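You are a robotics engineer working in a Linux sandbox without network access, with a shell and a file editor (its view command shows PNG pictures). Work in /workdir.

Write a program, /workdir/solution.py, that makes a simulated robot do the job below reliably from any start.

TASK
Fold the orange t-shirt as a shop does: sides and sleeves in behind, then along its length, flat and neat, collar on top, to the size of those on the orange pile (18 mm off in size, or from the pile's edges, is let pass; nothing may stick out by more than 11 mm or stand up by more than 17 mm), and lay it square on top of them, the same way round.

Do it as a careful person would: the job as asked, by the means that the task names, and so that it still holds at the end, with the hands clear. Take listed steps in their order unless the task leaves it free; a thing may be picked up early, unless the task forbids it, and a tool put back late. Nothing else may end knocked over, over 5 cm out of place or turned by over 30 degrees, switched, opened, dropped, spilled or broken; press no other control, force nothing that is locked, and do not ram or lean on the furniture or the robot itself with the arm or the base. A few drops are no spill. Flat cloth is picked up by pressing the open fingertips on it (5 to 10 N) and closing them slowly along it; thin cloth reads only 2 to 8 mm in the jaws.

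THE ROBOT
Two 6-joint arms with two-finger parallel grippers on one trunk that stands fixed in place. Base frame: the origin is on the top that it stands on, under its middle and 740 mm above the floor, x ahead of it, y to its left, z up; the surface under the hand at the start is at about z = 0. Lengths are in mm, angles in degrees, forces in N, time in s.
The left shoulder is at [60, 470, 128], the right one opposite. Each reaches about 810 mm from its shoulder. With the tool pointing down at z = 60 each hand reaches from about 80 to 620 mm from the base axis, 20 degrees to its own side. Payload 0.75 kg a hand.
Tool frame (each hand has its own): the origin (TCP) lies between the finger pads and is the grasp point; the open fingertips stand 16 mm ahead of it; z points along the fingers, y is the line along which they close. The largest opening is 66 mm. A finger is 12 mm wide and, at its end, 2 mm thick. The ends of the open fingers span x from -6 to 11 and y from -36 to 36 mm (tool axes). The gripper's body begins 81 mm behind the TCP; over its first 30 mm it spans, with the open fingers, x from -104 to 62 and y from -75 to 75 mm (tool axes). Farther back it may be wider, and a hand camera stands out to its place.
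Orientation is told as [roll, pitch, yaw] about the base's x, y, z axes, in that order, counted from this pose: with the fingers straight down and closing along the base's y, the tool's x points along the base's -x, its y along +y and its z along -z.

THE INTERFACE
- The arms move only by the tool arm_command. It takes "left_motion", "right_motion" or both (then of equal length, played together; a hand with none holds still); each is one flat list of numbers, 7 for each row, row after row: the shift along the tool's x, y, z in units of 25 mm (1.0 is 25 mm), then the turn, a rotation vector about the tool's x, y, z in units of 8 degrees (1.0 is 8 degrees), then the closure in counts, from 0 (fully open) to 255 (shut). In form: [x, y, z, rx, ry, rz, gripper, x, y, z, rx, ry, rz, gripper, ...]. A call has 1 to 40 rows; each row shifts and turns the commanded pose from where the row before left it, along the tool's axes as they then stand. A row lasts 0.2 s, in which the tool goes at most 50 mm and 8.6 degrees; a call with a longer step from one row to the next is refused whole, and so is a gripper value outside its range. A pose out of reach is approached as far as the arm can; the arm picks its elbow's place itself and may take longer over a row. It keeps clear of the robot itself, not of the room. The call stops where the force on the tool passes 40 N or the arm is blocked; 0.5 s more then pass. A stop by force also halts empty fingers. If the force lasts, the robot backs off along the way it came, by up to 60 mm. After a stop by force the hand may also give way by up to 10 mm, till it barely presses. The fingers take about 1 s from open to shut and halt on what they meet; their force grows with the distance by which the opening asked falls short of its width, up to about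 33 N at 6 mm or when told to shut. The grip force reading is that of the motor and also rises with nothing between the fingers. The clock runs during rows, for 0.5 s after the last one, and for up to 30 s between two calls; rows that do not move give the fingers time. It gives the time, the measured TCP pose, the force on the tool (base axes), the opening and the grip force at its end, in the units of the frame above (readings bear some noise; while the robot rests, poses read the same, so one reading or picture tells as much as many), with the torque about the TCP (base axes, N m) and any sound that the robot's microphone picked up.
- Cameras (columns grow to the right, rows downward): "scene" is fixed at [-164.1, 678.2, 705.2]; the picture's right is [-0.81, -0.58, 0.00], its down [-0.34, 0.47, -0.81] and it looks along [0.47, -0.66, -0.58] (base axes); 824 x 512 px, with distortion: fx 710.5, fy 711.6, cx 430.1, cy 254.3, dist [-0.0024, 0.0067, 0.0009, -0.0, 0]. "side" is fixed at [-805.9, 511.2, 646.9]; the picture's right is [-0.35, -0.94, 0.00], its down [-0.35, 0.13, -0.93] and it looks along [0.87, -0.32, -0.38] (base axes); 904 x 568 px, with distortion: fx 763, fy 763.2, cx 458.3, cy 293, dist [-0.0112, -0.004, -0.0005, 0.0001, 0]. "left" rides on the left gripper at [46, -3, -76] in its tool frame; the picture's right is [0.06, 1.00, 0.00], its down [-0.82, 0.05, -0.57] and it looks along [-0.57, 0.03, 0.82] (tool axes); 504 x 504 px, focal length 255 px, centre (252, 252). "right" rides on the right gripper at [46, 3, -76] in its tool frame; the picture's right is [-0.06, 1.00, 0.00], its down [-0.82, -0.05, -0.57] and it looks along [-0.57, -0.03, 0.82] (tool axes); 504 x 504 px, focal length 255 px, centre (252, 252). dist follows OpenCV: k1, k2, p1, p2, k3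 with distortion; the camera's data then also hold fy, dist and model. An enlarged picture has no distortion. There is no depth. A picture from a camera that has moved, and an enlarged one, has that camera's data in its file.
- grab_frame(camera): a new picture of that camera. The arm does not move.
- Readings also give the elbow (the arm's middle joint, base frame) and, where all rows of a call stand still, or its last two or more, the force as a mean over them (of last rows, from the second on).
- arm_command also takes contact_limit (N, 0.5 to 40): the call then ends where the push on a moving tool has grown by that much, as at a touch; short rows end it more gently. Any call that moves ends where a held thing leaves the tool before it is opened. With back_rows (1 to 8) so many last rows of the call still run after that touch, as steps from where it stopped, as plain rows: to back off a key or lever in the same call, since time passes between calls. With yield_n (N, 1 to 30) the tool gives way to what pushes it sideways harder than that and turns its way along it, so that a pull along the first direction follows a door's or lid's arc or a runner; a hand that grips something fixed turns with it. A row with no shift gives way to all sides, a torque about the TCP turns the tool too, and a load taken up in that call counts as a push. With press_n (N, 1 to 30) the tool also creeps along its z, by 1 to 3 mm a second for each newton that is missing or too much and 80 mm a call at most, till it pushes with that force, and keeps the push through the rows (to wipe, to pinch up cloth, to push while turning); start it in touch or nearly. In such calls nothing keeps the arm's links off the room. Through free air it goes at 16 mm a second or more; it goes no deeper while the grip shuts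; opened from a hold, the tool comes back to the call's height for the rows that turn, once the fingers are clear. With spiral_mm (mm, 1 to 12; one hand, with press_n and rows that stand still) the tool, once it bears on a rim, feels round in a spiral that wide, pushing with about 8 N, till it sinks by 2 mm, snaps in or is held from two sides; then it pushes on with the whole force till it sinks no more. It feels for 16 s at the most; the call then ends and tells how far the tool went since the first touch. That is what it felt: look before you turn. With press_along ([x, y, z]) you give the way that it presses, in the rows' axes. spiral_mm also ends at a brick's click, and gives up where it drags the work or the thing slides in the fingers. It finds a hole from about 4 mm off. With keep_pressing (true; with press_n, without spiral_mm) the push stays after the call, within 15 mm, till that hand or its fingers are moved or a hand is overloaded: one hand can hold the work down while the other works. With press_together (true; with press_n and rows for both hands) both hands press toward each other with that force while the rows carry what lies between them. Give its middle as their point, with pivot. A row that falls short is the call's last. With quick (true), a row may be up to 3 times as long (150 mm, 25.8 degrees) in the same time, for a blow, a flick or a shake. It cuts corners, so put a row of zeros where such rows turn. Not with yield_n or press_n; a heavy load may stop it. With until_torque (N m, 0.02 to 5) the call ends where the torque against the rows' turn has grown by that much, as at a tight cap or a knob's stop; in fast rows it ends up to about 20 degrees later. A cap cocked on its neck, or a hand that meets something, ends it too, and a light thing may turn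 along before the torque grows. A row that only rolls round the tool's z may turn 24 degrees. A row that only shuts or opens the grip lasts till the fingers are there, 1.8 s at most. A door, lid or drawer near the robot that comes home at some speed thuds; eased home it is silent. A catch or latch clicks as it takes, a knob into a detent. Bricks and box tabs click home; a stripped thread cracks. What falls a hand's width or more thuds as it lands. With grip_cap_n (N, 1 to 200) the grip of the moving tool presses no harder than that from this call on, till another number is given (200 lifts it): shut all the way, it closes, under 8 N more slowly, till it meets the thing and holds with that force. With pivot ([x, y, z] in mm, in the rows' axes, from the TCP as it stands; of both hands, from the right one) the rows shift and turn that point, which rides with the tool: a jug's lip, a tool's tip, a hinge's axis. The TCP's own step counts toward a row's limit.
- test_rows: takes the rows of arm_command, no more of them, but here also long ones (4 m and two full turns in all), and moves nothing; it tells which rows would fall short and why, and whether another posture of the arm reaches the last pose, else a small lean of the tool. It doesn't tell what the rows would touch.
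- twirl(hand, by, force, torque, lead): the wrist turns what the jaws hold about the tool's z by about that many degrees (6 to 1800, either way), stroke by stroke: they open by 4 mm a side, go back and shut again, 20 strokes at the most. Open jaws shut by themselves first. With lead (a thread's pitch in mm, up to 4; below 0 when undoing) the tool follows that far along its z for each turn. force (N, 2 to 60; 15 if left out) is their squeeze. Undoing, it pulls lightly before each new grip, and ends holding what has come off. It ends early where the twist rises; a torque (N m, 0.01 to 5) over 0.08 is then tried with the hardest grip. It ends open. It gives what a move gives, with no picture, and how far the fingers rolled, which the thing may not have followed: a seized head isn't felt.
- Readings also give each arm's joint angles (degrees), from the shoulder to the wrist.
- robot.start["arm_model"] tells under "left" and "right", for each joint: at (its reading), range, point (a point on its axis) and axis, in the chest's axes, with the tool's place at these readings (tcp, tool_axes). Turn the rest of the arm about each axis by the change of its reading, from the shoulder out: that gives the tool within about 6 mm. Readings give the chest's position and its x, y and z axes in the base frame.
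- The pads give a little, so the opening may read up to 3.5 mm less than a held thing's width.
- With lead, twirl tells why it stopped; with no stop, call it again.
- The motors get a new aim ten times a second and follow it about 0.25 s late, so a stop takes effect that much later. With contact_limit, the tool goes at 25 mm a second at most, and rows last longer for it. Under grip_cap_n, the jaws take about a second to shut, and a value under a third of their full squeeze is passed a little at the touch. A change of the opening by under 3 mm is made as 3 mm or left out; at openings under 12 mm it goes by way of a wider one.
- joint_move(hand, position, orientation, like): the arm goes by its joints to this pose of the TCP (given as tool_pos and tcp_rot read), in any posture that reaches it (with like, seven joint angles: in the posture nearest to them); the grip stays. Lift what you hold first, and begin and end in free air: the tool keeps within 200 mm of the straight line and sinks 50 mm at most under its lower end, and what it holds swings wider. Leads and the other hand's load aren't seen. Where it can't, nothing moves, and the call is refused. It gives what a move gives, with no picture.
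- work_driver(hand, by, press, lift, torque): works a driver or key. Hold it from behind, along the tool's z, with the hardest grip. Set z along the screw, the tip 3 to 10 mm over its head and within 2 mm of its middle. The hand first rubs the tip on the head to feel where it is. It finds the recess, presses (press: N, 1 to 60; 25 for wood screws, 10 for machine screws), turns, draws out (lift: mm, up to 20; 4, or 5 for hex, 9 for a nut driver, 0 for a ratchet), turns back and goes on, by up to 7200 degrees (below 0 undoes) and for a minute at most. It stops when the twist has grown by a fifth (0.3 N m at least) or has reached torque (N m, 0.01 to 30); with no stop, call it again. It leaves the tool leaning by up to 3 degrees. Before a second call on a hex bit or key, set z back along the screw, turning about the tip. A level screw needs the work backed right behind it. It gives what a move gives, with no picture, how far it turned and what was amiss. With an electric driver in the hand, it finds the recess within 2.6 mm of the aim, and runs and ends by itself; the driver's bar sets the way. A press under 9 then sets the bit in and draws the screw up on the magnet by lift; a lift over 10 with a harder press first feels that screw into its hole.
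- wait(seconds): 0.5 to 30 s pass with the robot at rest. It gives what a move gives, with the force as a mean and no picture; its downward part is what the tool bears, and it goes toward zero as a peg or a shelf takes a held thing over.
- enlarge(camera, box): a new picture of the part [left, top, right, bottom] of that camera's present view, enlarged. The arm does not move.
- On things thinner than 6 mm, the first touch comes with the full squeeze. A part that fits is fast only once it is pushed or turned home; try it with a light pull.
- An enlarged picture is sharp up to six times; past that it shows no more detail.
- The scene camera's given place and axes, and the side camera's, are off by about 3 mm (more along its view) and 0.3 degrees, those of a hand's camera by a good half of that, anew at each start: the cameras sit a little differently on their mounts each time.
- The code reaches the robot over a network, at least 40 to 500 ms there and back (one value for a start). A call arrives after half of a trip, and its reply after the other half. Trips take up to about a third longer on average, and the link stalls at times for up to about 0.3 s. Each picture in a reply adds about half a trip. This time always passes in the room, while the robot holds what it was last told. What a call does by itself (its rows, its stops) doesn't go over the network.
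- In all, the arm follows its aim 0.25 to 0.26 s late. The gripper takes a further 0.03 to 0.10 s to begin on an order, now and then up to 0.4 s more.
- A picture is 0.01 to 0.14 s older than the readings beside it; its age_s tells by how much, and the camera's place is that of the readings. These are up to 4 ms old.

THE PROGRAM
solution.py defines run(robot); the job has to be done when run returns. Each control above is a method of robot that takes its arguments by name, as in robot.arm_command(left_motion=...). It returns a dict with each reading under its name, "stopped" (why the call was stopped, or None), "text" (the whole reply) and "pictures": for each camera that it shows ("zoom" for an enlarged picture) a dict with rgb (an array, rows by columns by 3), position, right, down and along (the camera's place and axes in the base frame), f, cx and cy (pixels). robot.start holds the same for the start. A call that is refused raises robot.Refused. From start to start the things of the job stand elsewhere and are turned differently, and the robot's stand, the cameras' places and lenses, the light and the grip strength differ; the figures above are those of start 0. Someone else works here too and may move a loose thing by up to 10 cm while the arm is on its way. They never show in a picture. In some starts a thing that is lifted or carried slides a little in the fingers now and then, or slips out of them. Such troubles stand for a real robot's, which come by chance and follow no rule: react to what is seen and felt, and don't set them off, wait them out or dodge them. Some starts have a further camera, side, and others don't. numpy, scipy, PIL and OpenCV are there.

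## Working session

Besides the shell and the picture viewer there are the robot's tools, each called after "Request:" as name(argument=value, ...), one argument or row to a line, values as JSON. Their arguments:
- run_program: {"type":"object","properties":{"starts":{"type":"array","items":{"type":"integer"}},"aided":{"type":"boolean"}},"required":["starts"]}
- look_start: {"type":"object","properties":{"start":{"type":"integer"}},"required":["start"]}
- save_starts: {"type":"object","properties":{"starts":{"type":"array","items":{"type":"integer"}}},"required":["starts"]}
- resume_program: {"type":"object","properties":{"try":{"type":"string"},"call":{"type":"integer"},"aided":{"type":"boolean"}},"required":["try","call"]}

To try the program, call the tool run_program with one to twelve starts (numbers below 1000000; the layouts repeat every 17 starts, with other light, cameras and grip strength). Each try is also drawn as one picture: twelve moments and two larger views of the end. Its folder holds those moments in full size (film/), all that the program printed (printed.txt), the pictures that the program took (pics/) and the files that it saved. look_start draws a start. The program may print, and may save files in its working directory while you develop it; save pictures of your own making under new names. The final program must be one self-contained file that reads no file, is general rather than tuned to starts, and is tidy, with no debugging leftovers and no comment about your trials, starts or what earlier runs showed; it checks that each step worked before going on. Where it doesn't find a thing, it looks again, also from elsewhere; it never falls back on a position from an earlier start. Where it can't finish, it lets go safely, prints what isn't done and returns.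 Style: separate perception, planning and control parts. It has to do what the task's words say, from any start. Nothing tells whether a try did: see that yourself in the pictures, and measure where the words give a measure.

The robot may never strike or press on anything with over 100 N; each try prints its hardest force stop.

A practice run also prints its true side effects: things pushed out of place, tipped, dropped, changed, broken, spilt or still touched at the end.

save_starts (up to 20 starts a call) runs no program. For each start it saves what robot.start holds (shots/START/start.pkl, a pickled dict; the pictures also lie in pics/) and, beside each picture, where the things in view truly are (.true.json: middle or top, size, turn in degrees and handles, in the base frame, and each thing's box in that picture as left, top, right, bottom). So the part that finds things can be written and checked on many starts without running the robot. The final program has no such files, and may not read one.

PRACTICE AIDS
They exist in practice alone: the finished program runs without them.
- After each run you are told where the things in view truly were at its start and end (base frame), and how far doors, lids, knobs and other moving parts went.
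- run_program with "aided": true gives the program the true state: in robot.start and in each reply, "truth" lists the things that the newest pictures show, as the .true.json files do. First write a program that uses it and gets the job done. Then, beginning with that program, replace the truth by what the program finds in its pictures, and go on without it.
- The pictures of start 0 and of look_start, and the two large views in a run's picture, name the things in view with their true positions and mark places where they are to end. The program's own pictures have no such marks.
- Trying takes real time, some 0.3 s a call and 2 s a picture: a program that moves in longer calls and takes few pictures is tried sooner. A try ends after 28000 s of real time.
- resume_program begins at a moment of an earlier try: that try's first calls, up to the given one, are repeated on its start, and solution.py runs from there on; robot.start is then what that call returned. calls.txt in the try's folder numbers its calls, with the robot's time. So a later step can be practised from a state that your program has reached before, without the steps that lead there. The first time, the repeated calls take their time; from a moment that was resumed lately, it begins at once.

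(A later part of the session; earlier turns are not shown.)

```bash
cd /workdir; cat src/50_armplan.py src/52_routes.py
```

```text
# =============================================================================
# Planning: arm motions
# =============================================================================

# Spheres (x, y, z, radius) that cover a hand, in its tool frame.
HAND_SPHERES = np.array([(0, 0, -50, 32), (0, 50, -98, 30), (0, -50, -98, 30), (-74, 0, -112, 33),
                         (32, 0, -100, 30), (0, 0, -145, 45), (0, 0, -200, 45)], float)
ARM_RADII = np.r_[HAND_SPHERES[:, 3], [42.0] * 4]
# Spheres that cover the camera post between the arms and the arms' feet.
STAND_SPHERES = np.array([(0, 0, 10, 52), (0, 0, 70, 45)] + [(-0.2 * (z - 70), 0, z, 30) for z in range(120, 760, 40)]
                         + [(60, side * 470, z, radius) for side in (1, -1) for z, radius in ((-30, 115), (80, 75), (160, 55))],
                         float)
IMPOSSIBLE = 1e4                             # the cost of a pose that can't be had
TILT_STEP = 7.5
TILTS = TILT_STEP * np.stack(np.mgrid[-18:19, -18:19], -1)


def hand_spheres(tcp, axes):
    return tcp[..., None, :] + HAND_SPHERES[:, :3] @ np.swapaxes(axes, -1, -2)


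def sphere_gap(centres, radii, other_centres, other_radii):
    gaps = norm(centres[..., :, None, :] - other_centres[..., None, :, :]) - radii[:, None] - other_radii
    return gaps.min((-1, -2))


def clearance(tcp, axes, floor=0.0):
    """The gap between a hand's body and the table or the robot's stand."""
    centres = hand_spheres(tcp, axes)
    stand = sphere_gap(centres, HAND_SPHERES[:, 3], STAND_SPHERES[:, :3], STAND_SPHERES[:, 3])
    return np.minimum(stand, (centres[..., 1:, 2] - HAND_SPHERES[1:, 3]).min(-1) - floor)


def arm_spheres(hand, tcp, axes):
    """The middles of the spheres that cover a hand and its forearm."""
    elbow, wrist = arm_points(hand, inverse(hand, tcp, axes))[:2]
    forearm = wrist[..., None, :] + np.array([[0.2], [0.45], [0.7], [0.95]]) * (elbow - wrist)[..., None, :]
    return np.concatenate([hand_spheres(tcp, axes), forearm], -2)


def arms_gap(first, second):
    return sphere_gap(first, ARM_RADII, second, ARM_RADII)


def leaned(tilt, spin):
    """Tool axes: turned by `spin` about the vertical, then the fingers swung towards the `tilt` vector."""
    tilt = np.asarray(tilt, float)
    swing = from_rotvec(at_height(-left_of(tilt), 0.0).reshape(-1, 3)).reshape(tilt.shape[:-1] + (3, 3))
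    return swing @ turn(2, spin) @ TOOL_DOWN


def tilt_and_spin(axes):
    pointing = axes[:, 2]
    tilt = unit(pointing[:2]) * np.degrees(np.arccos(np.clip(-pointing[2], -1, 1)))
    return tilt, bearing(-(TOOL_DOWN @ leaned(tilt, 0.0).T @ axes)[:2, 0])


@dataclass
class Path:
    """Tool poses, close enough together to be joined by straight steps."""
    tcp: np.ndarray
    axes: np.ndarray

    def __add__(self, other):
        return Path(np.concatenate([self.tcp, other.tcp]), np.concatenate([self.axes, other.axes]))

    def at(self, index):
        """The poses at fractional indices."""
        low = np.clip(np.floor(index).astype(int), 0, len(self.tcp) - 2)
        part = (index - low)[:, None]
        twist = to_rotvec(np.swapaxes(self.axes[low], 1, 2) @ self.axes[low + 1])
        return Path(self.tcp[low] * (1 - part) + self.tcp[low + 1] * part, self.axes[low] @ from_rotvec(twist * part))

    def stretched(self, count):
        return self.at(np.linspace(0, len(self.tcp) - 1, count))

    def effort(self, speed, turning):
        """The rows that each step takes at these limits."""
        twist = to_rotvec(np.swapaxes(self.axes[:-1], 1, 2) @ self.axes[1:])
        return np.maximum(norm(np.diff(self.tcp, axis=0)) / speed, norm(twist) / turning)


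def straight_path(*poses):
    return Path(np.array([pose[0] for pose in poses]), np.array([pose[1] for pose in poses]))


def wrist_reach(joints):
    """How far the wrist is out from the shoulder's upright axis."""
    return (UPPER_ARM * np.sin(np.radians(joints[..., 1] + ARM_KINK))
            + FOREARM * np.sin(np.radians(joints[..., 1] + joints[..., 2])))


def free_path(hand, start, goal, floor=70.0):
    """A move through the air by the joints, raised where it would dip or graze the stand."""
    share = np.linspace(0.0, 1.0, 31)[:, None]
    first, last = inverse(hand, *start), inverse(hand, *goal)
    lowest = min(floor, start[0][2], goal[0][2]) - 2.0
    wanted = min(15.0, clearance(*start) - 1, clearance(*goal) - 1)
    best = None
    for draw_in in (0.0, 10.0, 20.0, 30.0, 45.0):
        joints = first + (last - first) * share + np.sin(np.pi * share) * [0, -draw_in, 0.4 * draw_in, 0, 0, 0]
        path = Path(*forward(hand, joints))
        slack = min(path.tcp[:, 2].min() - lowest, clearance(path.tcp, path.axes).min() - wanted,
                    wrist_reach(joints).min() - 60.0)
        if best is None or slack > best[0]:
            best = slack, path
        if slack >= 0:
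            break
    return best[1]


def carry_path(hand, tips, spins, first_tilt, last_tilt=None, wish=None, partner=None):
    """Tool poses that put the fingertips along `tips`, leaning no more than reach and room demand.

    Returns the path and its cost, which is above IMPOSSIBLE where some pose can't be had.
    """
    count = len(tips)
    spins = np.broadcast_to(spins, (count,))
    axes = leaned(TILTS, 0.0) @ (TOOL_DOWN @ turn(2, spins) @ TOOL_DOWN)[:, None, None]
    tcp = tips[:, None, None] - TIP * axes[..., 2]
    slack = joint_slack(inverse(hand, tcp, axes))
    wish = np.zeros((count, 2)) if wish is None else np.broadcast_to(wish, (count, 2))
    cost = (norm(TILTS - wish[:, None, None]) / 45.0) ** 2 + 0.02 * np.maximum(10 - slack, 0) ** 2 + IMPOSSIBLE * (slack < 0)
    able = slack >= 0
    gap = np.zeros(slack.shape)
    gap[able] = clearance(tcp[able], axes[able])
    if partner is not None:
        others = arm_spheres(OTHER[hand], partner.tcp, partner.axes)[np.nonzero(able)[0]]
        gap[able] = np.minimum(gap[able], arms_gap(arm_spheres(hand, tcp[able], axes[able]), others) - 10)
    cost += 0.02 * np.maximum(18 - gap, 0) ** 2 + IMPOSSIBLE * (gap < 0)
    for end, tilt in ((0, first_tilt), (-1, last_tilt)):
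        if tilt is not None:
            cost[end] = 100.0 * norm(TILTS - tilt) ** 2
            cost[end] -= cost[end].min()
    near = np.mgrid[-2:3, -2:3]
    penalty = 0.12 * (near ** 2).sum(0) ** 1.5
    for k in range(1, count):
        cost[k] += ndimage.grey_erosion(cost[k - 1], structure=-penalty, mode="constant", cval=1e9)
    cell = np.array(np.unravel_index(cost[-1].argmin(), TILTS.shape[:2]))
    total, chosen = cost[-1].min(), [TILTS[tuple(cell)]]
    for k in range(count - 2, -1, -1):
        around = np.pad(cost[k], 2, constant_values=1e9)[cell[0]:cell[0] + 5, cell[1]:cell[1] + 5] + penalty
        cell = cell + np.unravel_index(around.argmin(), (5, 5)) - 2
        chosen.append(TILTS[tuple(cell)])
    tilts = ndimage.gaussian_filter1d(np.array(chosen[::-1]), 1.0, axis=0, mode="nearest")
    tilts[0] = first_tilt
    if last_tilt is not None:
        tilts[-1] = last_tilt
    axes = leaned(tilts, spins)
    return Path(tips - TIP * axes[..., 2], axes), total


def pinch_cost(hand, point, spin, lean):
    """The cost of pinching so. Both fingertips must touch, so the hand can only lean across the line of closing."""
    axes = leaned(heading(spin) * lean[..., None], spin)
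    tcp = point - TIP * axes[..., 2]
    joints = inverse(hand, tcp, axes)
    slack = np.minimum(joint_slack(joints), joint_slack(inverse(hand, tcp + 50 * UP, axes)))
    gap = np.zeros(slack.shape)
    gap[slack > 0] = clearance(tcp[slack > 0], np.broadcast_to(axes, tcp.shape + (3,))[slack > 0], np.min(point[..., 2]))
    cost = ((lean / 25.0) ** 2 + (joints[..., 5] / 120.0) ** 2
            + 0.02 * np.maximum(10 - slack, 0) ** 2 + 0.01 * np.maximum(18 - gap, 0) ** 2)
    return np.where(gap < 4, np.inf, cost)


@dataclass
class Pinch:
    """A place to pinch, and the bearing along which the fingers should close, give or take `leeway`."""
    point: np.ndarray
    closing: float
    leeway: float = 60.0

    def options(self, hand):
        """Ways to set both fingertips down there, as (cost, tilt, spin): the best for each way round the hand."""
        off, flip, lean = (part.ravel() for part in np.meshgrid(
            np.linspace(-self.leeway, self.leeway, 2 * int(np.ceil(self.leeway / 7.5)) + 1), [0.0, 180.0],
            np.arange(-60.0, 61.0, TILT_STEP / 2)))
        spin = wrap(self.closing - 90.0 + off + flip)
        tilt = heading(spin) * lean[:, None]
        cost = pinch_cost(hand, self.point, spin, lean) + (off / 30.0) ** 2
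        best = [np.where(flip == way, cost, np.inf).argmin() for way in (0.0, 180.0)]
        return sorted(((cost[k], tilt[k], spin[k]) for k in set(best) if np.isfinite(cost[k])), key=lambda option: option[0])

    def cost(self, hand):
        return min([option[0] for option in self.options(hand)], default=np.inf)


def plan_carry(routes, starts, turns=0.0, wish=None, flip=None):
    """Paths for one or both hands along their fingertip routes, and the cost of them.

    `starts` gives each hand's possible first (cost, tilt, spin); `turns` is how far the cloth has turned at each point.
    Cloth that is folded over towards the bearing `flip` is mirrored, and the hand turns with it.
    """
    best = None, np.inf
    for order in itertools.permutations(routes):
        paths, total, partner = {}, 0.0, None
        for hand in order:
            found = None, np.inf
            for share, (cost, tilt, spin) in itertools.product((1.0, 0.5, 0.0), starts[hand]):
                if flip is not None:
                    progress = routes[hand][:, :2] @ heading(flip)
                    turns = -wrap(2 * (spin + 90.0 - flip)) * ease((progress - progress.min()) / np.ptp(progress))
                    turns[:progress.argmin()] = 0.0
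                cost = cost + (1 - share) * np.abs(turns).max()
                if cost < found[1] and (share == 1.0 or found[1] > IMPOSSIBLE / 50):
                    path, effort = carry_path(hand, routes[hand], spin + share * turns, tilt, wish=wish, partner=partner)
                    found = min(found, (path, cost + effort), key=lambda option: option[1])
            partner = paths[hand] = found[0]
            total += found[1]
        if total < best[1]:
            best = paths, total
        if best[1] < IMPOSSIBLE / 50:
            break
    return best


class Lookouts:
    """A stock of arm postures from which a hand's camera looks down on the table."""

    def __init__(self, calibration):
        self.stock = {}
        random = np.random.default_rng(0)
        for hand in HANDS:
            joints = random.uniform([-72, -28, 26, -60, 25, -160], [72, 55, 140, 60, 118, 160], (120000, 6))
            _, wrist, tcp, axes = arm_points(hand, joints)
            keep = ((tcp[:, 0] > 120) & (tcp[:, 0] < 520) & (tcp[:, 2] > 170) & (axes[:, 2, 2] < -0.4)
                    & (SIDE[hand] * tcp[:, 1] > 120) & (SIDE[hand] * tcp[:, 1] < 460) & (SIDE[hand] * wrist[:, 1] > 120)
                    & (wrist_reach(joints) > 140))
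            joints, tcp, axes = joints[keep][:7000], tcp[keep][:7000], axes[keep][:7000]
            keep = clearance(tcp, axes) > 40
            self.stock[hand] = (joints[keep],) + calibration.camera_on_tool(hand, tcp[keep], axes[keep])

    def quality(self, hand, points):
        """How well each posture sees each point: 0 is not at all, 1 is from straight above."""
        _, position, axes = self.stock[hand]
        sight = points - position[:, None]
        local = sight @ axes
        pixels = np.clip(local[..., :2] / np.maximum(local[..., 2:], 1.0) * 255.0 + 252.0, 0, 503).astype(int)
        window = cv2.erode(HAND_WINDOW, np.ones((13, 13), np.uint8))
        distance = norm(sight)
        return window[pixels[..., 1], pixels[..., 0]] * (0.5 - 0.5 * sight[..., 2] / distance) * (1 - distance / 5000)

    def choose(self, hand, points, seen, now, avoid=()):
        """The posture that adds most to what is `seen` of the points, and what is seen with it."""
        joints, quality = self.stock[hand][0], self.quality(hand, points)
        gain = np.maximum(quality, seen).mean(1) + 0.15 * quality.mean(1) - 1.5e-4 * np.abs(joints - now).max(1)
        for other in avoid:
            gain -= 0.3 * np.exp(-(norm((joints - other) * [1.5, 1.5, 1, 1.5, 1, 0.5]) / 50.0) ** 2)
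        best = gain.argmax()
        return joints[best], np.maximum(quality[best], seen)



# =============================================================================
# Planning: where to hold the shirt, and the fingertips' routes
# =============================================================================

OPENING = 33.0                               # of the fingers, for a pinch
HEM_GRIP, SLEEVE_GRIP = HEM_CORNER + [13.0, -21.0], SLEEVE_TIP + [-5.0, -29.0]
HEM_END_GRIP, SHOULDER_GRIP = HEM_CORNER + [21.0, -13.0], np.array([183.0, 128.0])
COLLAR_GRIP = np.array([209.0, 74.0])        # on the strip that is left when the sides are folded in
COLLAR_CLOSINGS = (15.0, -15.0)              # the fingers close a little outward there, across the shoulders' edges
PACKET_BALANCE = np.array([-7.0, 0.0])        # the centre of mass of the folded shirt, from its middle
GATHERED = OPENING / 2 - 4.0                 # by so much a pinch draws the cloth towards the fingers


@dataclass
class Hold:
    """Two places at which to take up the shirt."""
    points: np.ndarray                       # on the table
    closing: float                           # the bearing along which the fingers close
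    grips: np.ndarray                        # in the pattern, as seen once the shirt lies on its front
    side: int                                # the side that is held (sleeve first, then hem), or 0 for an end
    exact: bool                              # whether the cloth lies flat at both


def find_holds(matcher, frame, parts):
    """The ways to take up a shirt that lies in this frame, of which these parts are known to lie flat."""
    mirror = -1 if matcher.face_up(frame) else 1
    kinds = [(side, 90.0, [(SLEEVE_TIP, SLEEVE_GRIP, (0.2, 1), side), (HEM_CORNER, HEM_GRIP, (-1, 0.7), side)]) for side in (1, -1)]
    if "collar" in parts:
        kinds.append((0, 0.0, [(np.array([204.0, 130.0]), SHOULDER_GRIP, (1, 0.5), side) for side in (1, -1)]))
    if "hem" in parts:
        kinds.append((0, 0.0, [(HEM_CORNER, HEM_END_GRIP, (-1, 1), side) for side in (1, -1)]))
    holds = []
    for side, angle, corners in kinds:
        closing, points, grips, flat = bearing(frame.ahead) + angle, [], [], []
        for corner, grip, outward, way in corners:
            corner, grip = mirrored(corner, way), mirrored(grip, way)
            place, lies_flat = matcher.corner(frame, corner, mirrored(outward, way))
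            if place is None:
                break
            points.append(fingers_fit(matcher.top, place + (grip - corner) @ frame.axes(), closing, OPENING))
            grips.append(corner + frame.local(points[-1]) - frame.local(place) if lies_flat else frame.local(points[-1]))
            flat.append(lies_flat)
        else:
            grips = np.array(grips)
            stretch = norm(grips[0] - grips[1]) - norm(points[0] - points[1])
            grips -= max(stretch - 12.0, 0.0) / 2 * unit(grips - grips.mean(0))
            holds.append(Hold(np.array(points), closing, mirrored(grips, mirror), side * mirror, all(flat)))
    return holds


def drawing_way(grips):
    """The direction in the pattern along which the shirt is drawn out when it is held at these grips."""
    square = left_of(unit(grips[0] - grips[1]))
    square = square * np.sign(square @ grips.mean(0))
    return unit(square + V['skew'] * np.round(square))


def hanging_depth(grips):
    """How far the shirt hangs down from the middle between two grips."""
    return np.max((grips.mean(0) - PATTERN_POLYGON) @ drawing_way(grips))


def laying_routes(tips, ends, way, depth, run_up=40.0, lift=14, descent=10):
    """Routes that lift the cloth till it hangs free, then draw it along `way` while they lower it to `ends`.

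    Returns the routes, and how far the line between the hands has turned at each of their points.
    """
    hands, way = list(tips), at_height(way, 0.0)
    first, last = np.array([tips[hand] for hand in hands]), np.array([ends[hand] for hand in hands])
    top = at_height(last.mean(0) - way * (depth + run_up), depth + 30.0)
    share = np.linspace(0.0, 1.0, lift + 1)
    middle = first.mean(0) + (top - first.mean(0)) * np.column_stack([share, share, np.sin(share * np.pi / 2)])
    middle = np.vstack([middle, np.linspace(top, last.mean(0), descent + 1)[1:]])

    first_arm, last_arm = first[0] - first.mean(0), last[0] - last.mean(0)
    lead = last_arm @ way
    aside = (last_arm - lead * way)[:2]
    facing = SIDE[hands[0]] * 90.0
    share = ease(share * 1.15)
    turns = share * (wrap(bearing(aside) - facing) - wrap(bearing(first_arm) - facing)) * (len(hands) - 1)
    length = norm(first_arm[:2]) + share * (norm(aside) - norm(first_arm[:2]))
    rising = at_height(heading(bearing(first_arm) + turns) * length[:, None], first_arm[2] + share * (lead - first_arm[2]))
    swing = np.linspace(0.0, np.pi / 2, descent + 1)[1:, None]
    sinking = at_height(aside, 0.0) + lead * (np.cos(swing) * UP + np.sin(swing) * way) + np.sin(swing) * last_arm[2] * UP
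    arms = np.vstack([rising, sinking])
    turns = np.r_[turns, turns[-1] + wrap(bearing(sinking) - bearing(aside)) * (len(hands) - 1)]
    return {hand: middle + sign * arms for hand, sign in zip(hands, (1, -1))}, turns


def slack_when_drawn(height):
    """How much shorter cloth comes out along the table for being drawn from this height."""
    return 0.028 * height ** 1.5


def folding_route(start, end, height, count=13):
    """An arch from a pinch to where that bit of cloth is to lie once it is folded over."""
    share = np.linspace(0.0, 1.0, count)[:, None]
    peak = 1 - np.sqrt((2 * share - 1) ** 2 + 0.04)
    return start + (end - start) * share + UP * height * (peak - peak[0]) / (peak.max() - peak[0])


def towing_way(grip):
    """The direction, in its own axes, in which a packet trails behind a grip."""
    return unit(grip - PACKET_BALANCE)


def towing_track(packet, goal, grip, straight, sweep, count=31):
    """The way for one grip that brings the packet, trailing behind it like a cart, from its place to the goal.

    The last `straight` mm run straight on. Returns the grip's places and how far the packet has turned at each.
    """
    lever = norm(grip - PACKET_BALANCE)
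    boom = lever + (packet.length ** 2 + packet.width ** 2) / 12 / lever
    first, last = towing_way(grip) @ packet.axes(), towing_way(grip) @ goal.axes()
    start, end = packet.point(*grip) - boom * first, goal.point(*grip) - boom * last
    bend = end - straight * last
    span = norm(bend - start)
    curve = CubicHermiteSpline([0.0, 1.0], [start, bend], [first * span * sweep[0], last * span * sweep[1]])
    share = np.linspace(0.0, 1.0, 120)
    axle, ahead = np.vstack([curve(share), end]), np.vstack([unit(curve(share, 1)), last])
    turns = np.unwrap(wrap(bearing(ahead) - bearing(first)), period=360.0)
    track = resample(np.column_stack([axle + boom * ahead, turns]), count)
    return track[:, :2], track[:, 2]
```

```bash
cd /workdir; cat src/55_site.py src/57_moves.py
```

```text
# =============================================================================
# Planning: where to lay the cloth
# =============================================================================

class Reach:
    """How hard a place is for a hand: about the lean in degrees that it takes at the table, over 60 if it's too far."""
    HEIGHTS = np.arange(10.0, 611.0, 120.0)
    CLOSING_STEP = 15.0

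    def __init__(self):
        self.grid = Grid((-200.0, -700.0), (900.0, 700.0), 20.0)
        self.strain = np.array([self._layer(z) for z in self.HEIGHTS])
        self.pinching = np.array([self._pinch_layer(closing) for closing in np.arange(0.0, 180.0, self.CLOSING_STEP)])

    def _pinch_layer(self, closing):
        lean, spin = (part.ravel() for part in np.meshgrid(np.arange(-52.5, 53.0, 7.5), [closing - 90.0, closing + 90.0]))
        points, cost = at_height(self.grid.points(), 0.0), np.full(self.grid.shape, np.inf)
        near = (norm(points - SHOULDER["left"]) < 800) & (points[..., 0] > 0)
        cost[near] = pinch_cost("left", points[near][:, None], spin, lean).min(1)
        return np.minimum(cost, 60.0 + 0.3 * ndimage.distance_transform_edt(np.isinf(cost)) * self.grid.step)

    def pinch(self, hand, points, closing, leeway):
        """The cost of pinches at these points that close along these bearings, give or take `leeway`."""
        column, row = np.moveaxis(self.grid.to_pixels(points[..., :2] * [1, SIDE[hand]]), -1, 0)
        costs = []
        for off in np.arange(-leeway, leeway + 1.0, self.CLOSING_STEP):
            layer = np.round(SIDE[hand] * (closing + off) / self.CLOSING_STEP) % len(self.pinching)
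            costs.append(ndimage.map_coordinates(self.pinching, [layer, row, column], order=1, mode="nearest") + (off / 30.0) ** 2)
        return np.min(costs, 0)

    def _layer(self, z):
        tips = at_height(self.grid.points(), z)
        outward = bearing(tips - SHOULDER["left"])
        most = np.interp(z, [10.0, 250.0, 450.0], [60.0, 95.0, 115.0])
        strain = np.full(self.grid.shape, np.nan)
        for lean, aside in itertools.product(np.linspace(0.0, most, 13), (0, -35, 35, -70, 70, 180)):
            todo = np.isnan(strain) & (norm(tips - SHOULDER["left"]) < 830)
            axes = leaned(heading(outward[todo] + aside) * lean, outward[todo])
            tcp = tips[todo] - TIP * axes[..., 2]
            able = joint_slack(inverse("left", tcp, axes) * [1, 1, 1, 1, 1, 0]) > 1.5
            able[able] = clearance(tcp[able], axes[able]) > 6
            strain[todo] = np.where(able, lean * 60.0 / most, np.nan)
        beyond = ndimage.distance_transform_edt(np.isnan(strain)) * self.grid.step
        return np.where(np.isnan(strain), 58.0 + 0.5 * beyond, strain)

    def __call__(self, hand, points):
        column, row = np.moveaxis(self.grid.to_pixels(points[..., :2] * [1, SIDE[hand]]), -1, 0)
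        level = (points[..., 2] - self.HEIGHTS[0]) / (self.HEIGHTS[1] - self.HEIGHTS[0])
        return ndimage.map_coordinates(self.strain, [level, row, column], order=1, mode="nearest")


class Placements:
    """Many ways to lay a frame on the table, to be costed all at once."""

    def __init__(self, step=16.0, angles=np.arange(0.0, 360.0, 7.5)):
        x, y, angle = (part.ravel() for part in np.meshgrid(np.arange(130.0, 620.0, step), np.arange(-320.0, 321.0, step), angles))
        self.centre, self.angle, self.ahead = np.column_stack([x, y]), angle, heading(angle)

    def points(self, local):
        """Points given as (along, across, height), for every placement."""
        along, across, height = np.asarray(local, float).T
        flat = self.centre[:, None] + along[:, None] * self.ahead[:, None] + across[:, None] * left_of(self.ahead)[:, None]
        return at_height(flat, height)

    def best(self, cost):
        index = cost.argmin()
        return shirt_frame(self.centre[index], self.angle[index]), cost[index]


PULLS = (0.0, 50.0, 100.0, 150.0, 200.0)     # how far the strip may be drawn along before it is folded in half


def side_grips(side):
    return mirrored([SLEEVE_GRIP, HEM_GRIP], side)


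def crossed_arms(line):
    """A cost for the bearing from the right hand to the left one."""
    return (np.maximum(np.abs(wrap(line - 90.0)) - 70.0, 0) / 15.0) ** 2


class Site:
    """The free part of the table, and the best places on it for each job."""

    def __init__(self, table, pile, reach):
        self.table, self.pile, self.reach = table, pile, reach
        self.grid = Grid((-400.0, -800.0), (1100.0, 800.0), 10.0)
        points = self.grid.points()
        self.to_edge = depth_inside(table, points)
        stand = [norm(points) - 48.0] + [norm(points - SHOULDER[hand][:2]) - 110.0 for hand in HANDS]
        self.to_stand = np.min(stand, 0)
        self.to_things = np.minimum(self.to_stand, -depth_inside(pile.corners(), points))
        self.placements = Placements()

    def above(self, place, gap):
        """The point this far above whatever lies at a place."""
        on_pile = depth_inside(self.pile.corners(30.0), place) > 0
        return at_height(place, gap + on_pile * (self.pile.height + 6.0))

    def crowding(self, points, from_things, from_edge):
        """A cost for points that are nearer than this to things or to the table's edge."""
        near = np.maximum(from_things - self.grid.sample(self.to_things, points), 0).max(-1)
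        over = np.maximum(from_edge - self.grid.sample(self.to_edge, points), 0).max(-1)
        return (near / 15.0) ** 2 + (over / 15.0) ** 2

    def off_table(self, points):
        """A cost for cloth that would rub on the robot's stand or hang over the table's edge."""
        return (max(12.0 - self.grid.sample(self.to_stand, points).min(), 0) / 8.0) ** 2 + (max(-self.grid.sample(self.to_edge, points).min(), 0) / 20.0) ** 2

    def strain(self, hand, local):
        need = self.reach(hand, self.placements.points(local)).max(1)
        return (need / 40.0) ** 4 + (np.maximum(need - 52.0, 0) / 3.0) ** 2

    def pair_strain(self, first, second):
        """The strain of two hands on two sets of points, shared out the better way."""
        return np.min([self.strain(hand, first) + self.strain(OTHER[hand], second) for hand in HANDS], 0)

    def pinch_strain(self, hand, grip, closing, leeway):
        points = self.placements.points([at_height(grip, 0.0)])
        return self.reach.pinch(hand, points[:, 0], self.placements.angle + closing, leeway) + self.crowding(points, 45.0, 35.0)

    def crossing(self, hand, grips):
        """The cost of crossed arms when `hand` has the first of two grips."""
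        line = self.placements.angle + bearing(SIDE[hand] * (grips[0] - grips[1]))
        return crossed_arms(line)

    def taking_cost(self, hand, grips, closings, leeway=45.0):
        return self.crossing(hand, grips) + sum(self.pinch_strain(who, grip, closing, leeway)
                                                for who, grip, closing in zip((hand, OTHER[hand]), grips, closings))

    def cloth_cost(self, held_side):
        """The cost of crowding the flat shirt, less the side that is held last."""
        cloth = np.vstack([PATTERN.points[::10], PATTERN_POLYGON, 0.8 * PATTERN.points[::16]])
        cloth[:, 1] -= held_side * np.maximum(held_side * cloth[:, 1] - self.pile.width / 2, 0)
        return 2.5 * self.crowding(self.placements.points(at_height(cloth, 0.0)), 18.0, -5.0)

    @cache
    def halving_cost(self):
        """How ill each placement suits the fold along the length and the way from there to the pile."""
        along, across = COLLAR_GRIP
        grips, costs = np.array([(along, across), (along, -across)]), []
        for hand in HANDS:
            carrying = [0.006 * pull + sum(self.strain(who, [(along + pull, side * across, 25), (pull, side * across, 190),
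                                                             (pull - along, side * across, 25)]) / 2
                                           for who, side in ((hand, 1), (OTHER[hand], -1))) for pull in PULLS]
            costs.append(self.taking_cost(hand, grips, COLLAR_CLOSINGS, 30.0) + np.min(carrying, 0))
        return np.min(costs, 0) + (wrap(self.placements.angle + 180.0 - bearing(self.pile.ahead)) / 110.0) ** 2

    def flap_strain(self, hand, side):
        """The cost of putting down a side flap when `hand` has its sleeve."""
        return sum(self.strain(who, [(along, side * (self.pile.width - across), 12)]) / 2
                   for who, (along, across) in ((hand, SLEEVE_GRIP), (OTHER[hand], HEM_GRIP)))

    @cache
    def folding_cost(self, hand, side):
        """How ill each placement suits the folds, when it is laid by this side with `hand` at the sleeve."""
        other_side = np.min([self.taking_cost(who, side_grips(-side), (90.0, 90.0)) + self.flap_strain(who, -side) for who in HANDS], 0)
        return self.cloth_cost(side) + self.flap_strain(hand, side) + other_side + self.halving_cost()

    def laying_cost(self, hand, grips, way, depth):
        """The cost of drawing out cloth along `way` that `hand` holds at the first grip, the other hand at the second."""
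        cost = self.crossing(hand, grips)
        for who, grip in zip((hand, OTHER[hand]), grips):
            drop = depth + (grip - grips.mean(0)) @ way
            cost = cost + self.strain(who, [(*(grip - way * part * drop), 20 + part * drop) for part in (0, 0.5, 1)]) / 2
        return cost + self.crowding(self.placements.points(at_height(grips.mean(0) - np.outer([1.0, 1.1], way) * depth, 0.0)), 20.0, -200.0) / 4

    def holding_cost(self, hand, grips):
        return self.laying_cost(hand, grips, drawing_way(grips), hanging_depth(grips))

    @cache
    def finishing_cost(self, hand, side):
        return np.min(self.holding_cost(hand, side_grips(side)) + self.folding_cost(hand, side))

    @cache
    def staging_cost(self, held_side):
        """How ill each placement suits being taken up once more, by a side that was not held."""
        onward = [self.taking_cost(hand, side_grips(side), (90.0, 90.0)) + self.finishing_cost(hand, side if held_side else -side)
                  for hand in HANDS for side in (1, -1) if side != held_side]
        return self.cloth_cost(held_side) / 2 + np.min(onward, 0)

    def lay_options(self, holds):
        """Ways to lay the shirt from these holds, the best first: (cost, hold, hands, goal, whether folding follows)."""
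        options = []
        for hold, hand in itertools.product(holds, HANDS):
            hands = (hand, OTHER[hand])
            cost = sum(Pinch(point, hold.closing).cost(who) for who, point in zip(hands, hold.points))
            cost += crossed_arms(bearing(SIDE[hand] * (hold.points[0] - hold.points[1])))
            cost += self.crowding(hold.points, 30.0, 20.0)
            if cost < 60.0:
                laying = cost + self.holding_cost(hand, hold.grips)
                goal, cost = self.placements.best(laying + self.staging_cost(hold.side))
                options.append((cost + (12.0 if hold.side else 24.0), hold, hands, goal, False))
                if hold.side and hold.exact:
                    goal, cost = self.placements.best(laying + self.folding_cost(hand, hold.side))
                    options.append((cost, hold, hands, goal, True))
        return sorted(options, key=lambda option: option[0])

    def for_shaking_out(self, span, depth=330.0):
        """Where to lay cloth held at two far corners: their middle and the way to draw it."""
        half = span / 2
        grips = np.array([(0.0, half), (0.0, -half)])
        cloth = [(0, across, 0) for across in np.linspace(-half, half, 7)]
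        cloth += [(-part * depth, across * half, 0) for part in (0.35, 0.7, 1.0) for across in np.linspace(-1, 1, 5) * (1.05 - 0.45 * part)]
        cost = self.crowding(self.placements.points(cloth), 10.0, 0.0) / 4
        cost += self.crowding(self.placements.points([(-0.55 * depth, across, 0) for across in (-190, 0, 190)]), 50.0, 60.0) / 2
        cost += self.pair_strain([(-60, 170, 10), (-270, 130, 10)], [(-60, -170, 10), (-270, -130, 10)])
        return self.placements.best(cost + np.minimum(*(self.laying_cost(hand, grips, np.array([1.0, 0.0]), depth) for hand in HANDS)))[0]

    def for_drawing_out(self, hand, length=560.0):
        """Where to draw out cloth that hangs from one hand: the place of its tail and the way to go."""
        run = length - 70.0
        cost = self.strain(hand, [(0, 0, length + 30), (run / 2, 0, length / 2), (run, 0, 80)]) / 2
        cost += self.strain(OTHER[hand], [(-20, 0, 10), (60, 60, 10), (60, -60, 10), (140, 0, 10)]) * 3
        cost += self.crowding(self.placements.points([(along, 0, 0) for along in (0, 80, 160)]), 110.0, 100.0) / 6
        cost += self.crowding(self.placements.points([(along, 0, 0) for along in np.linspace(200, run, 5)]), 50.0, 60.0) / 40
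        cost += 2.0 * (1 - SIDE[hand] * self.placements.ahead[:, 1]) ** 2
        return self.placements.best(cost)[0]


# =============================================================================
# Planning: whole moves
# =============================================================================

FOLD_ALLOWANCE = 9.0                         # a flap's grip is put down so much short, for the cloth in the pinch


def plan_pinch_and_carry(pinches, routes, turns=0.0, wish=None, flip=None):
    """Paths from these pinches along these routes, and their cost."""
    starts = {hand: pinch.options(hand) for hand, pinch in pinches.items()}
    if not all(starts.values()):
        return None, np.inf
    return plan_carry(routes, starts, turns, wish, flip)


def plan_lay(hold, hands, goal):
    """Paths that take the shirt up by a hold and draw it out flat in the frame `goal`; None if the arms can't."""
    way = drawing_way(hold.grips) @ goal.axes()
    height = V['lay_height'] if hold.side else 12.0
    ends = {hand: at_height(goal.point(*grip) - way * (GATHERED + slack_when_drawn(height)), height)
            for hand, grip in zip(hands, hold.grips)}
    pinches = {hand: Pinch(point, hold.closing) for hand, point in zip(hands, hold.points)}
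    for run_up in (V['run_up'], 30.0, 0.0):
        routes, turns = laying_routes(dict(zip(hands, hold.points)), ends, way, hanging_depth(hold.grips), run_up)
        paths, cost = plan_pinch_and_carry(pinches, routes, turns)
        if cost < IMPOSSIBLE / 50:
            trace("lay plan", run_up, cost)
            return paths
    return None


def flap_route(start, grip, strip):
    """The arch that folds the cloth at `grip`, given in the strip's axes, in over the strip's side."""
    side = np.sign(grip[1])
    end = strip.point(grip[0], side * (strip.width + FOLD_ALLOWANCE) - grip[1])
    return folding_route(start, at_height(end, V['flap_z']), 0.75 * (abs(grip[1]) - strip.width / 2))


def plan_two_hand_fold(pinches, routes, way, wish=None):
    """Paths that fold cloth over along `way` from two pinches, with the hands shared out the better way."""
    options = [plan_pinch_and_carry(dict(zip(hands, pinches)), dict(zip(hands, routes)), wish=wish, flip=bearing(way))
               for hands in itertools.permutations(HANDS)]
    return min(options, key=lambda option: option[1])


def plan_halving(site, strip, points, ends):
    """Paths that draw the strip along as far as is needed and fold its collar end over; also the packet to expect."""
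    best = None, None, IMPOSSIBLE
    lean = np.outer(ease(np.linspace(-0.5, 1.5, 17)), V['end_lean'] * strip.ahead)
    pinches = [Pinch(point, bearing(strip.ahead) + closing, 45.0) for point, closing in zip(points, COLLAR_CLOSINGS)]
    for pull in PULLS:
        step = at_height(pull * strip.ahead, 0.0)
        routes = [np.vstack([np.linspace(point, point + step + 14.0 * UP, 5)[:-1],
                             folding_route(point + step + 14.0 * UP, end + step, 165.0)]) for point, end in zip(points, ends)]
        paths, cost = plan_two_hand_fold(pinches, routes, -strip.ahead, lean)
        cost += 0.1 * pull + site.crowding(np.array(points) + step, 50.0, 30.0) * (pull > 0)
        if cost < best[2]:
            best = paths, Box(strip.point(pull - strip.length / 4, 0.0), -strip.ahead, strip.length / 2, strip.width), cost
        if best[2] < 0.1 * pull + 25.0:
            break
    trace("halving plan", best[2], best[1] and strip.local(best[1].centre)[0] + strip.length / 4)
    return best[:2]


def towing_routes(site, packet, goal, grip):
    """Ways to tow the packet by this grip onto the pile, as (cost, route, turns)."""
    way = towing_way(grip)
    outline = resample(np.vstack([packet.local(packet.corners()), packet.local(packet.corners())[:1]]), 25) - grip
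    run = np.ptp(outline @ way)
    options = []
    for straight, *sweep in itertools.product((run - 60.0, run, run + 70.0), *[(0.3, 0.6, 1.0, 1.6, 2.4)] * 2):
        track, turns = towing_track(packet, goal, grip, straight, sweep)
        ahead = heading(bearing(packet.ahead) + turns)[:, None]
        cloth = track[:, None] + outline[:, :1] * ahead + outline[:, 1:] * left_of(ahead)
        steps = np.diff(track, axis=0)
        left = np.r_[np.cumsum(norm(steps)[::-1])[::-1], 0.0]
        steering = np.abs(wrap(bearing(steps) - bearing(way @ packet.axes()) - (turns[1:] + turns[:-1]) / 2))
        to_pile = -depth_inside(site.pile.corners(), cloth).max(1)
        cost = (left[0] / 250.0 + np.mean((steering / 35.0) ** 4) + 0.5 * (steering.max() / 50.0) ** 4
                + np.sum(np.maximum(5.0 - to_pile[left > straight + 40.0], 0) / 25.0) ** 2
                + np.mean((steering[to_pile[1:] < 0] / 12.0) ** 2) + site.off_table(cloth[left > 60.0].reshape(-1, 2)))
        top, lift = site.pile.height + V['tow_end_z'], V['tow_lift']
        climb = 16.0 + (lift - 16.0) * np.maximum.accumulate(ease((95.0 - to_pile) / 80.0))
        height = np.minimum(climb, top + np.maximum(left - 30.0, 0) / 1.3)
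        route = at_height(track - np.minimum(left[0] - left, 60.0)[:, None] / 60.0 * V['tow_short'] * (way @ goal.axes()), height)
        start = at_height(track[0], PACKET_PRESSED)
        options.append((cost, np.vstack([start, route[0] * [1, 1, 0] + max(route[0, 2] - 20.0, 14.0) * UP, route[1:]]), np.r_[0.0, turns]))
    return sorted(options, key=lambda option: option[0])


PACKET_PRESSED = 3.0                         # how much higher than one layer the folded shirt is under the fingertips


def packet_grips(packet):
    """Where a folded shirt may be pinched to be towed, in its own axes."""
    along, across = packet.length / 2 - OPENING / 2 - 6.0, packet.width / 2 - OPENING / 2 - 6.0
    return {'side': [(PACKET_BALANCE[0], across), (PACKET_BALANCE[0], -across)],
            'corner': [(-along, across), (-along, -across)], 'end': [(-along, 0.0)], 'collar': [(along - 15.0, 0.0)],
            'front': [(along - 22.0, across - 12.0), (along - 22.0, 12.0 - across)]}


def plan_tow(site, packet, goal, grips):
    """The hand and the path that tow the packet onto the pile; None if there is no way."""
    best = None, IMPOSSIBLE
    for grip in np.array(grips):
        for cost, route, turns in towing_routes(site, packet, goal, grip)[:2]:
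            for hand in HANDS:
                if cost < best[1] and site.reach(hand, route).max() < 75.0:
                    pinch = Pinch(route[0], bearing(towing_way(grip) @ packet.axes()), 30.0)
                    paths, effort = plan_pinch_and_carry({hand: pinch}, {hand: route}, turns)
                    if cost + effort / 12.0 < best[1] and effort < IMPOSSIBLE:
                        best = paths, cost + effort / 12.0
                        note = (hand, grip, cost, effort, turns[-1], route[0], route[-1])
    if best[0]: trace("tow plan", *note)
    return best


def rim_of(box, count=17):
    """Points round a box, in its own axes."""
    corners = box.local(box.corners())
    return resample(np.vstack([corners, corners[:1]]), count)[:-1]


def placed(local, centres, angles):
    """Points given in a frame's own axes, for each of that frame's places."""
    ahead = heading(angles)[:, None]
    return centres[:, None] + local[:, :1] * ahead + local[:, 1:] * left_of(ahead)


def stagings(site, packet, grips):
    """Places beside the pile from which the packet can be towed straight onto it, as (cost, place, grip)."""
    pile, options = site.pile, []
    for grip in np.array(grips):
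        way = towing_way(grip)
        run = np.ptp(rim_of(packet) @ way) + V['stage_gap']
        place = replace(packet, centre=pile.centre - run * way @ pile.axes(), ahead=pile.ahead)
        route = np.array([at_height(place.point(*grip), 10.0), at_height(pile.point(*grip), 50.0)])
        strain = min((site.reach(hand, route).max() / 40.0) ** 4 for hand in HANDS)
        options.append((site.off_table(place.point(*rim_of(packet).T)) + strain + norm(place.centre - packet.centre) / 200.0, place, grip))
    return sorted(options, key=lambda option: option[0])


def sliding_way(site, packet, goal, count=25):
    """The packet's middles and bearings on a way over the free table to the goal."""
    share, best = np.linspace(0.0, 1.0, count), (np.inf,)
    turn = wrap(bearing(goal.ahead) - bearing(packet.ahead))
    for bulge, pace in itertools.product(np.mgrid[-150:151:50, -150:151:50].reshape(2, -1).T, (0.0, 0.3, -0.3, 0.6, -0.6)):
        centres = packet.centre + share[:, None] * (goal.centre - packet.centre) + np.sin(np.pi * share)[:, None] * bulge
        angles = bearing(packet.ahead) + turn * np.clip((share + min(pace, 0)) / (1 - abs(pace)), 0, 1)
        cloth = placed(rim_of(packet), centres, angles)
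        cost = np.mean(site.crowding(cloth, 22.0, 0.0)) * 4 + norm(np.diff(centres, axis=0)).sum() / 300.0 + abs(pace) / 3
        best = min(best, (cost, centres, angles), key=lambda option: option[0])
    return best[1:]


def plan_slide(site, packet, goal):
    """The hand and path that slide the packet under the open fingertips as far towards the goal as one hand can."""
    centres, angles = sliding_way(site, packet, goal)
    travel = np.diff(centres, axis=0)
    lead = np.mean([Box(0.0, heading(angle), 0.0, 0.0).axes() @ step for angle, step in zip(angles, travel)], 0) * len(travel)
    leans, best = np.arange(-45.0, 46.0, 3.75), (np.inf,)
    for hand, grip, first in itertools.product(HANDS, np.mgrid[-45:46:45, -45:46:45].reshape(2, -1).T, np.arange(0.0, 360.0, 30.0)):
        tips = at_height(placed(grip[None], centres, angles)[:, 0], PACKET_PRESSED)
        spins = first + angles - angles[0]
        costs = pinch_cost(hand, tips[:, None], spins[:, None] + 0 * leans, leans + 0 * spins[:, None])
        count = np.argmax(np.r_[costs.min(1), np.inf] > 6.0)
        if count > 3:
            cost = (costs.min(1)[:count].mean() + 8.0 * (count < len(tips)) + 10.0 * (1 - count / len(tips))
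                    + (norm(grip - V['slide_lead'] * lead / max(norm(lead), 150.0)) / 40.0) ** 2)
            if cost < best[0]:
                lean = ndimage.gaussian_filter1d(leans[costs.argmin(1)[:count]], 1.0, mode="nearest")
                axes = leaned(heading(spins[:count]) * lean[:, None], spins[:count])
                best = (cost, hand, Path(tips[:count] - TIP * axes[..., 2], axes),
                        replace(packet, centre=centres[count - 1], ahead=heading(angles[count - 1])))
                note = (cost, hand, grip, count, angles[count - 1] - angles[0], centres[count - 1] - centres[0], lean.min(), lean.max())
    if len(best) > 1: trace("slide plan", *note)
    return best[1:] or None
```

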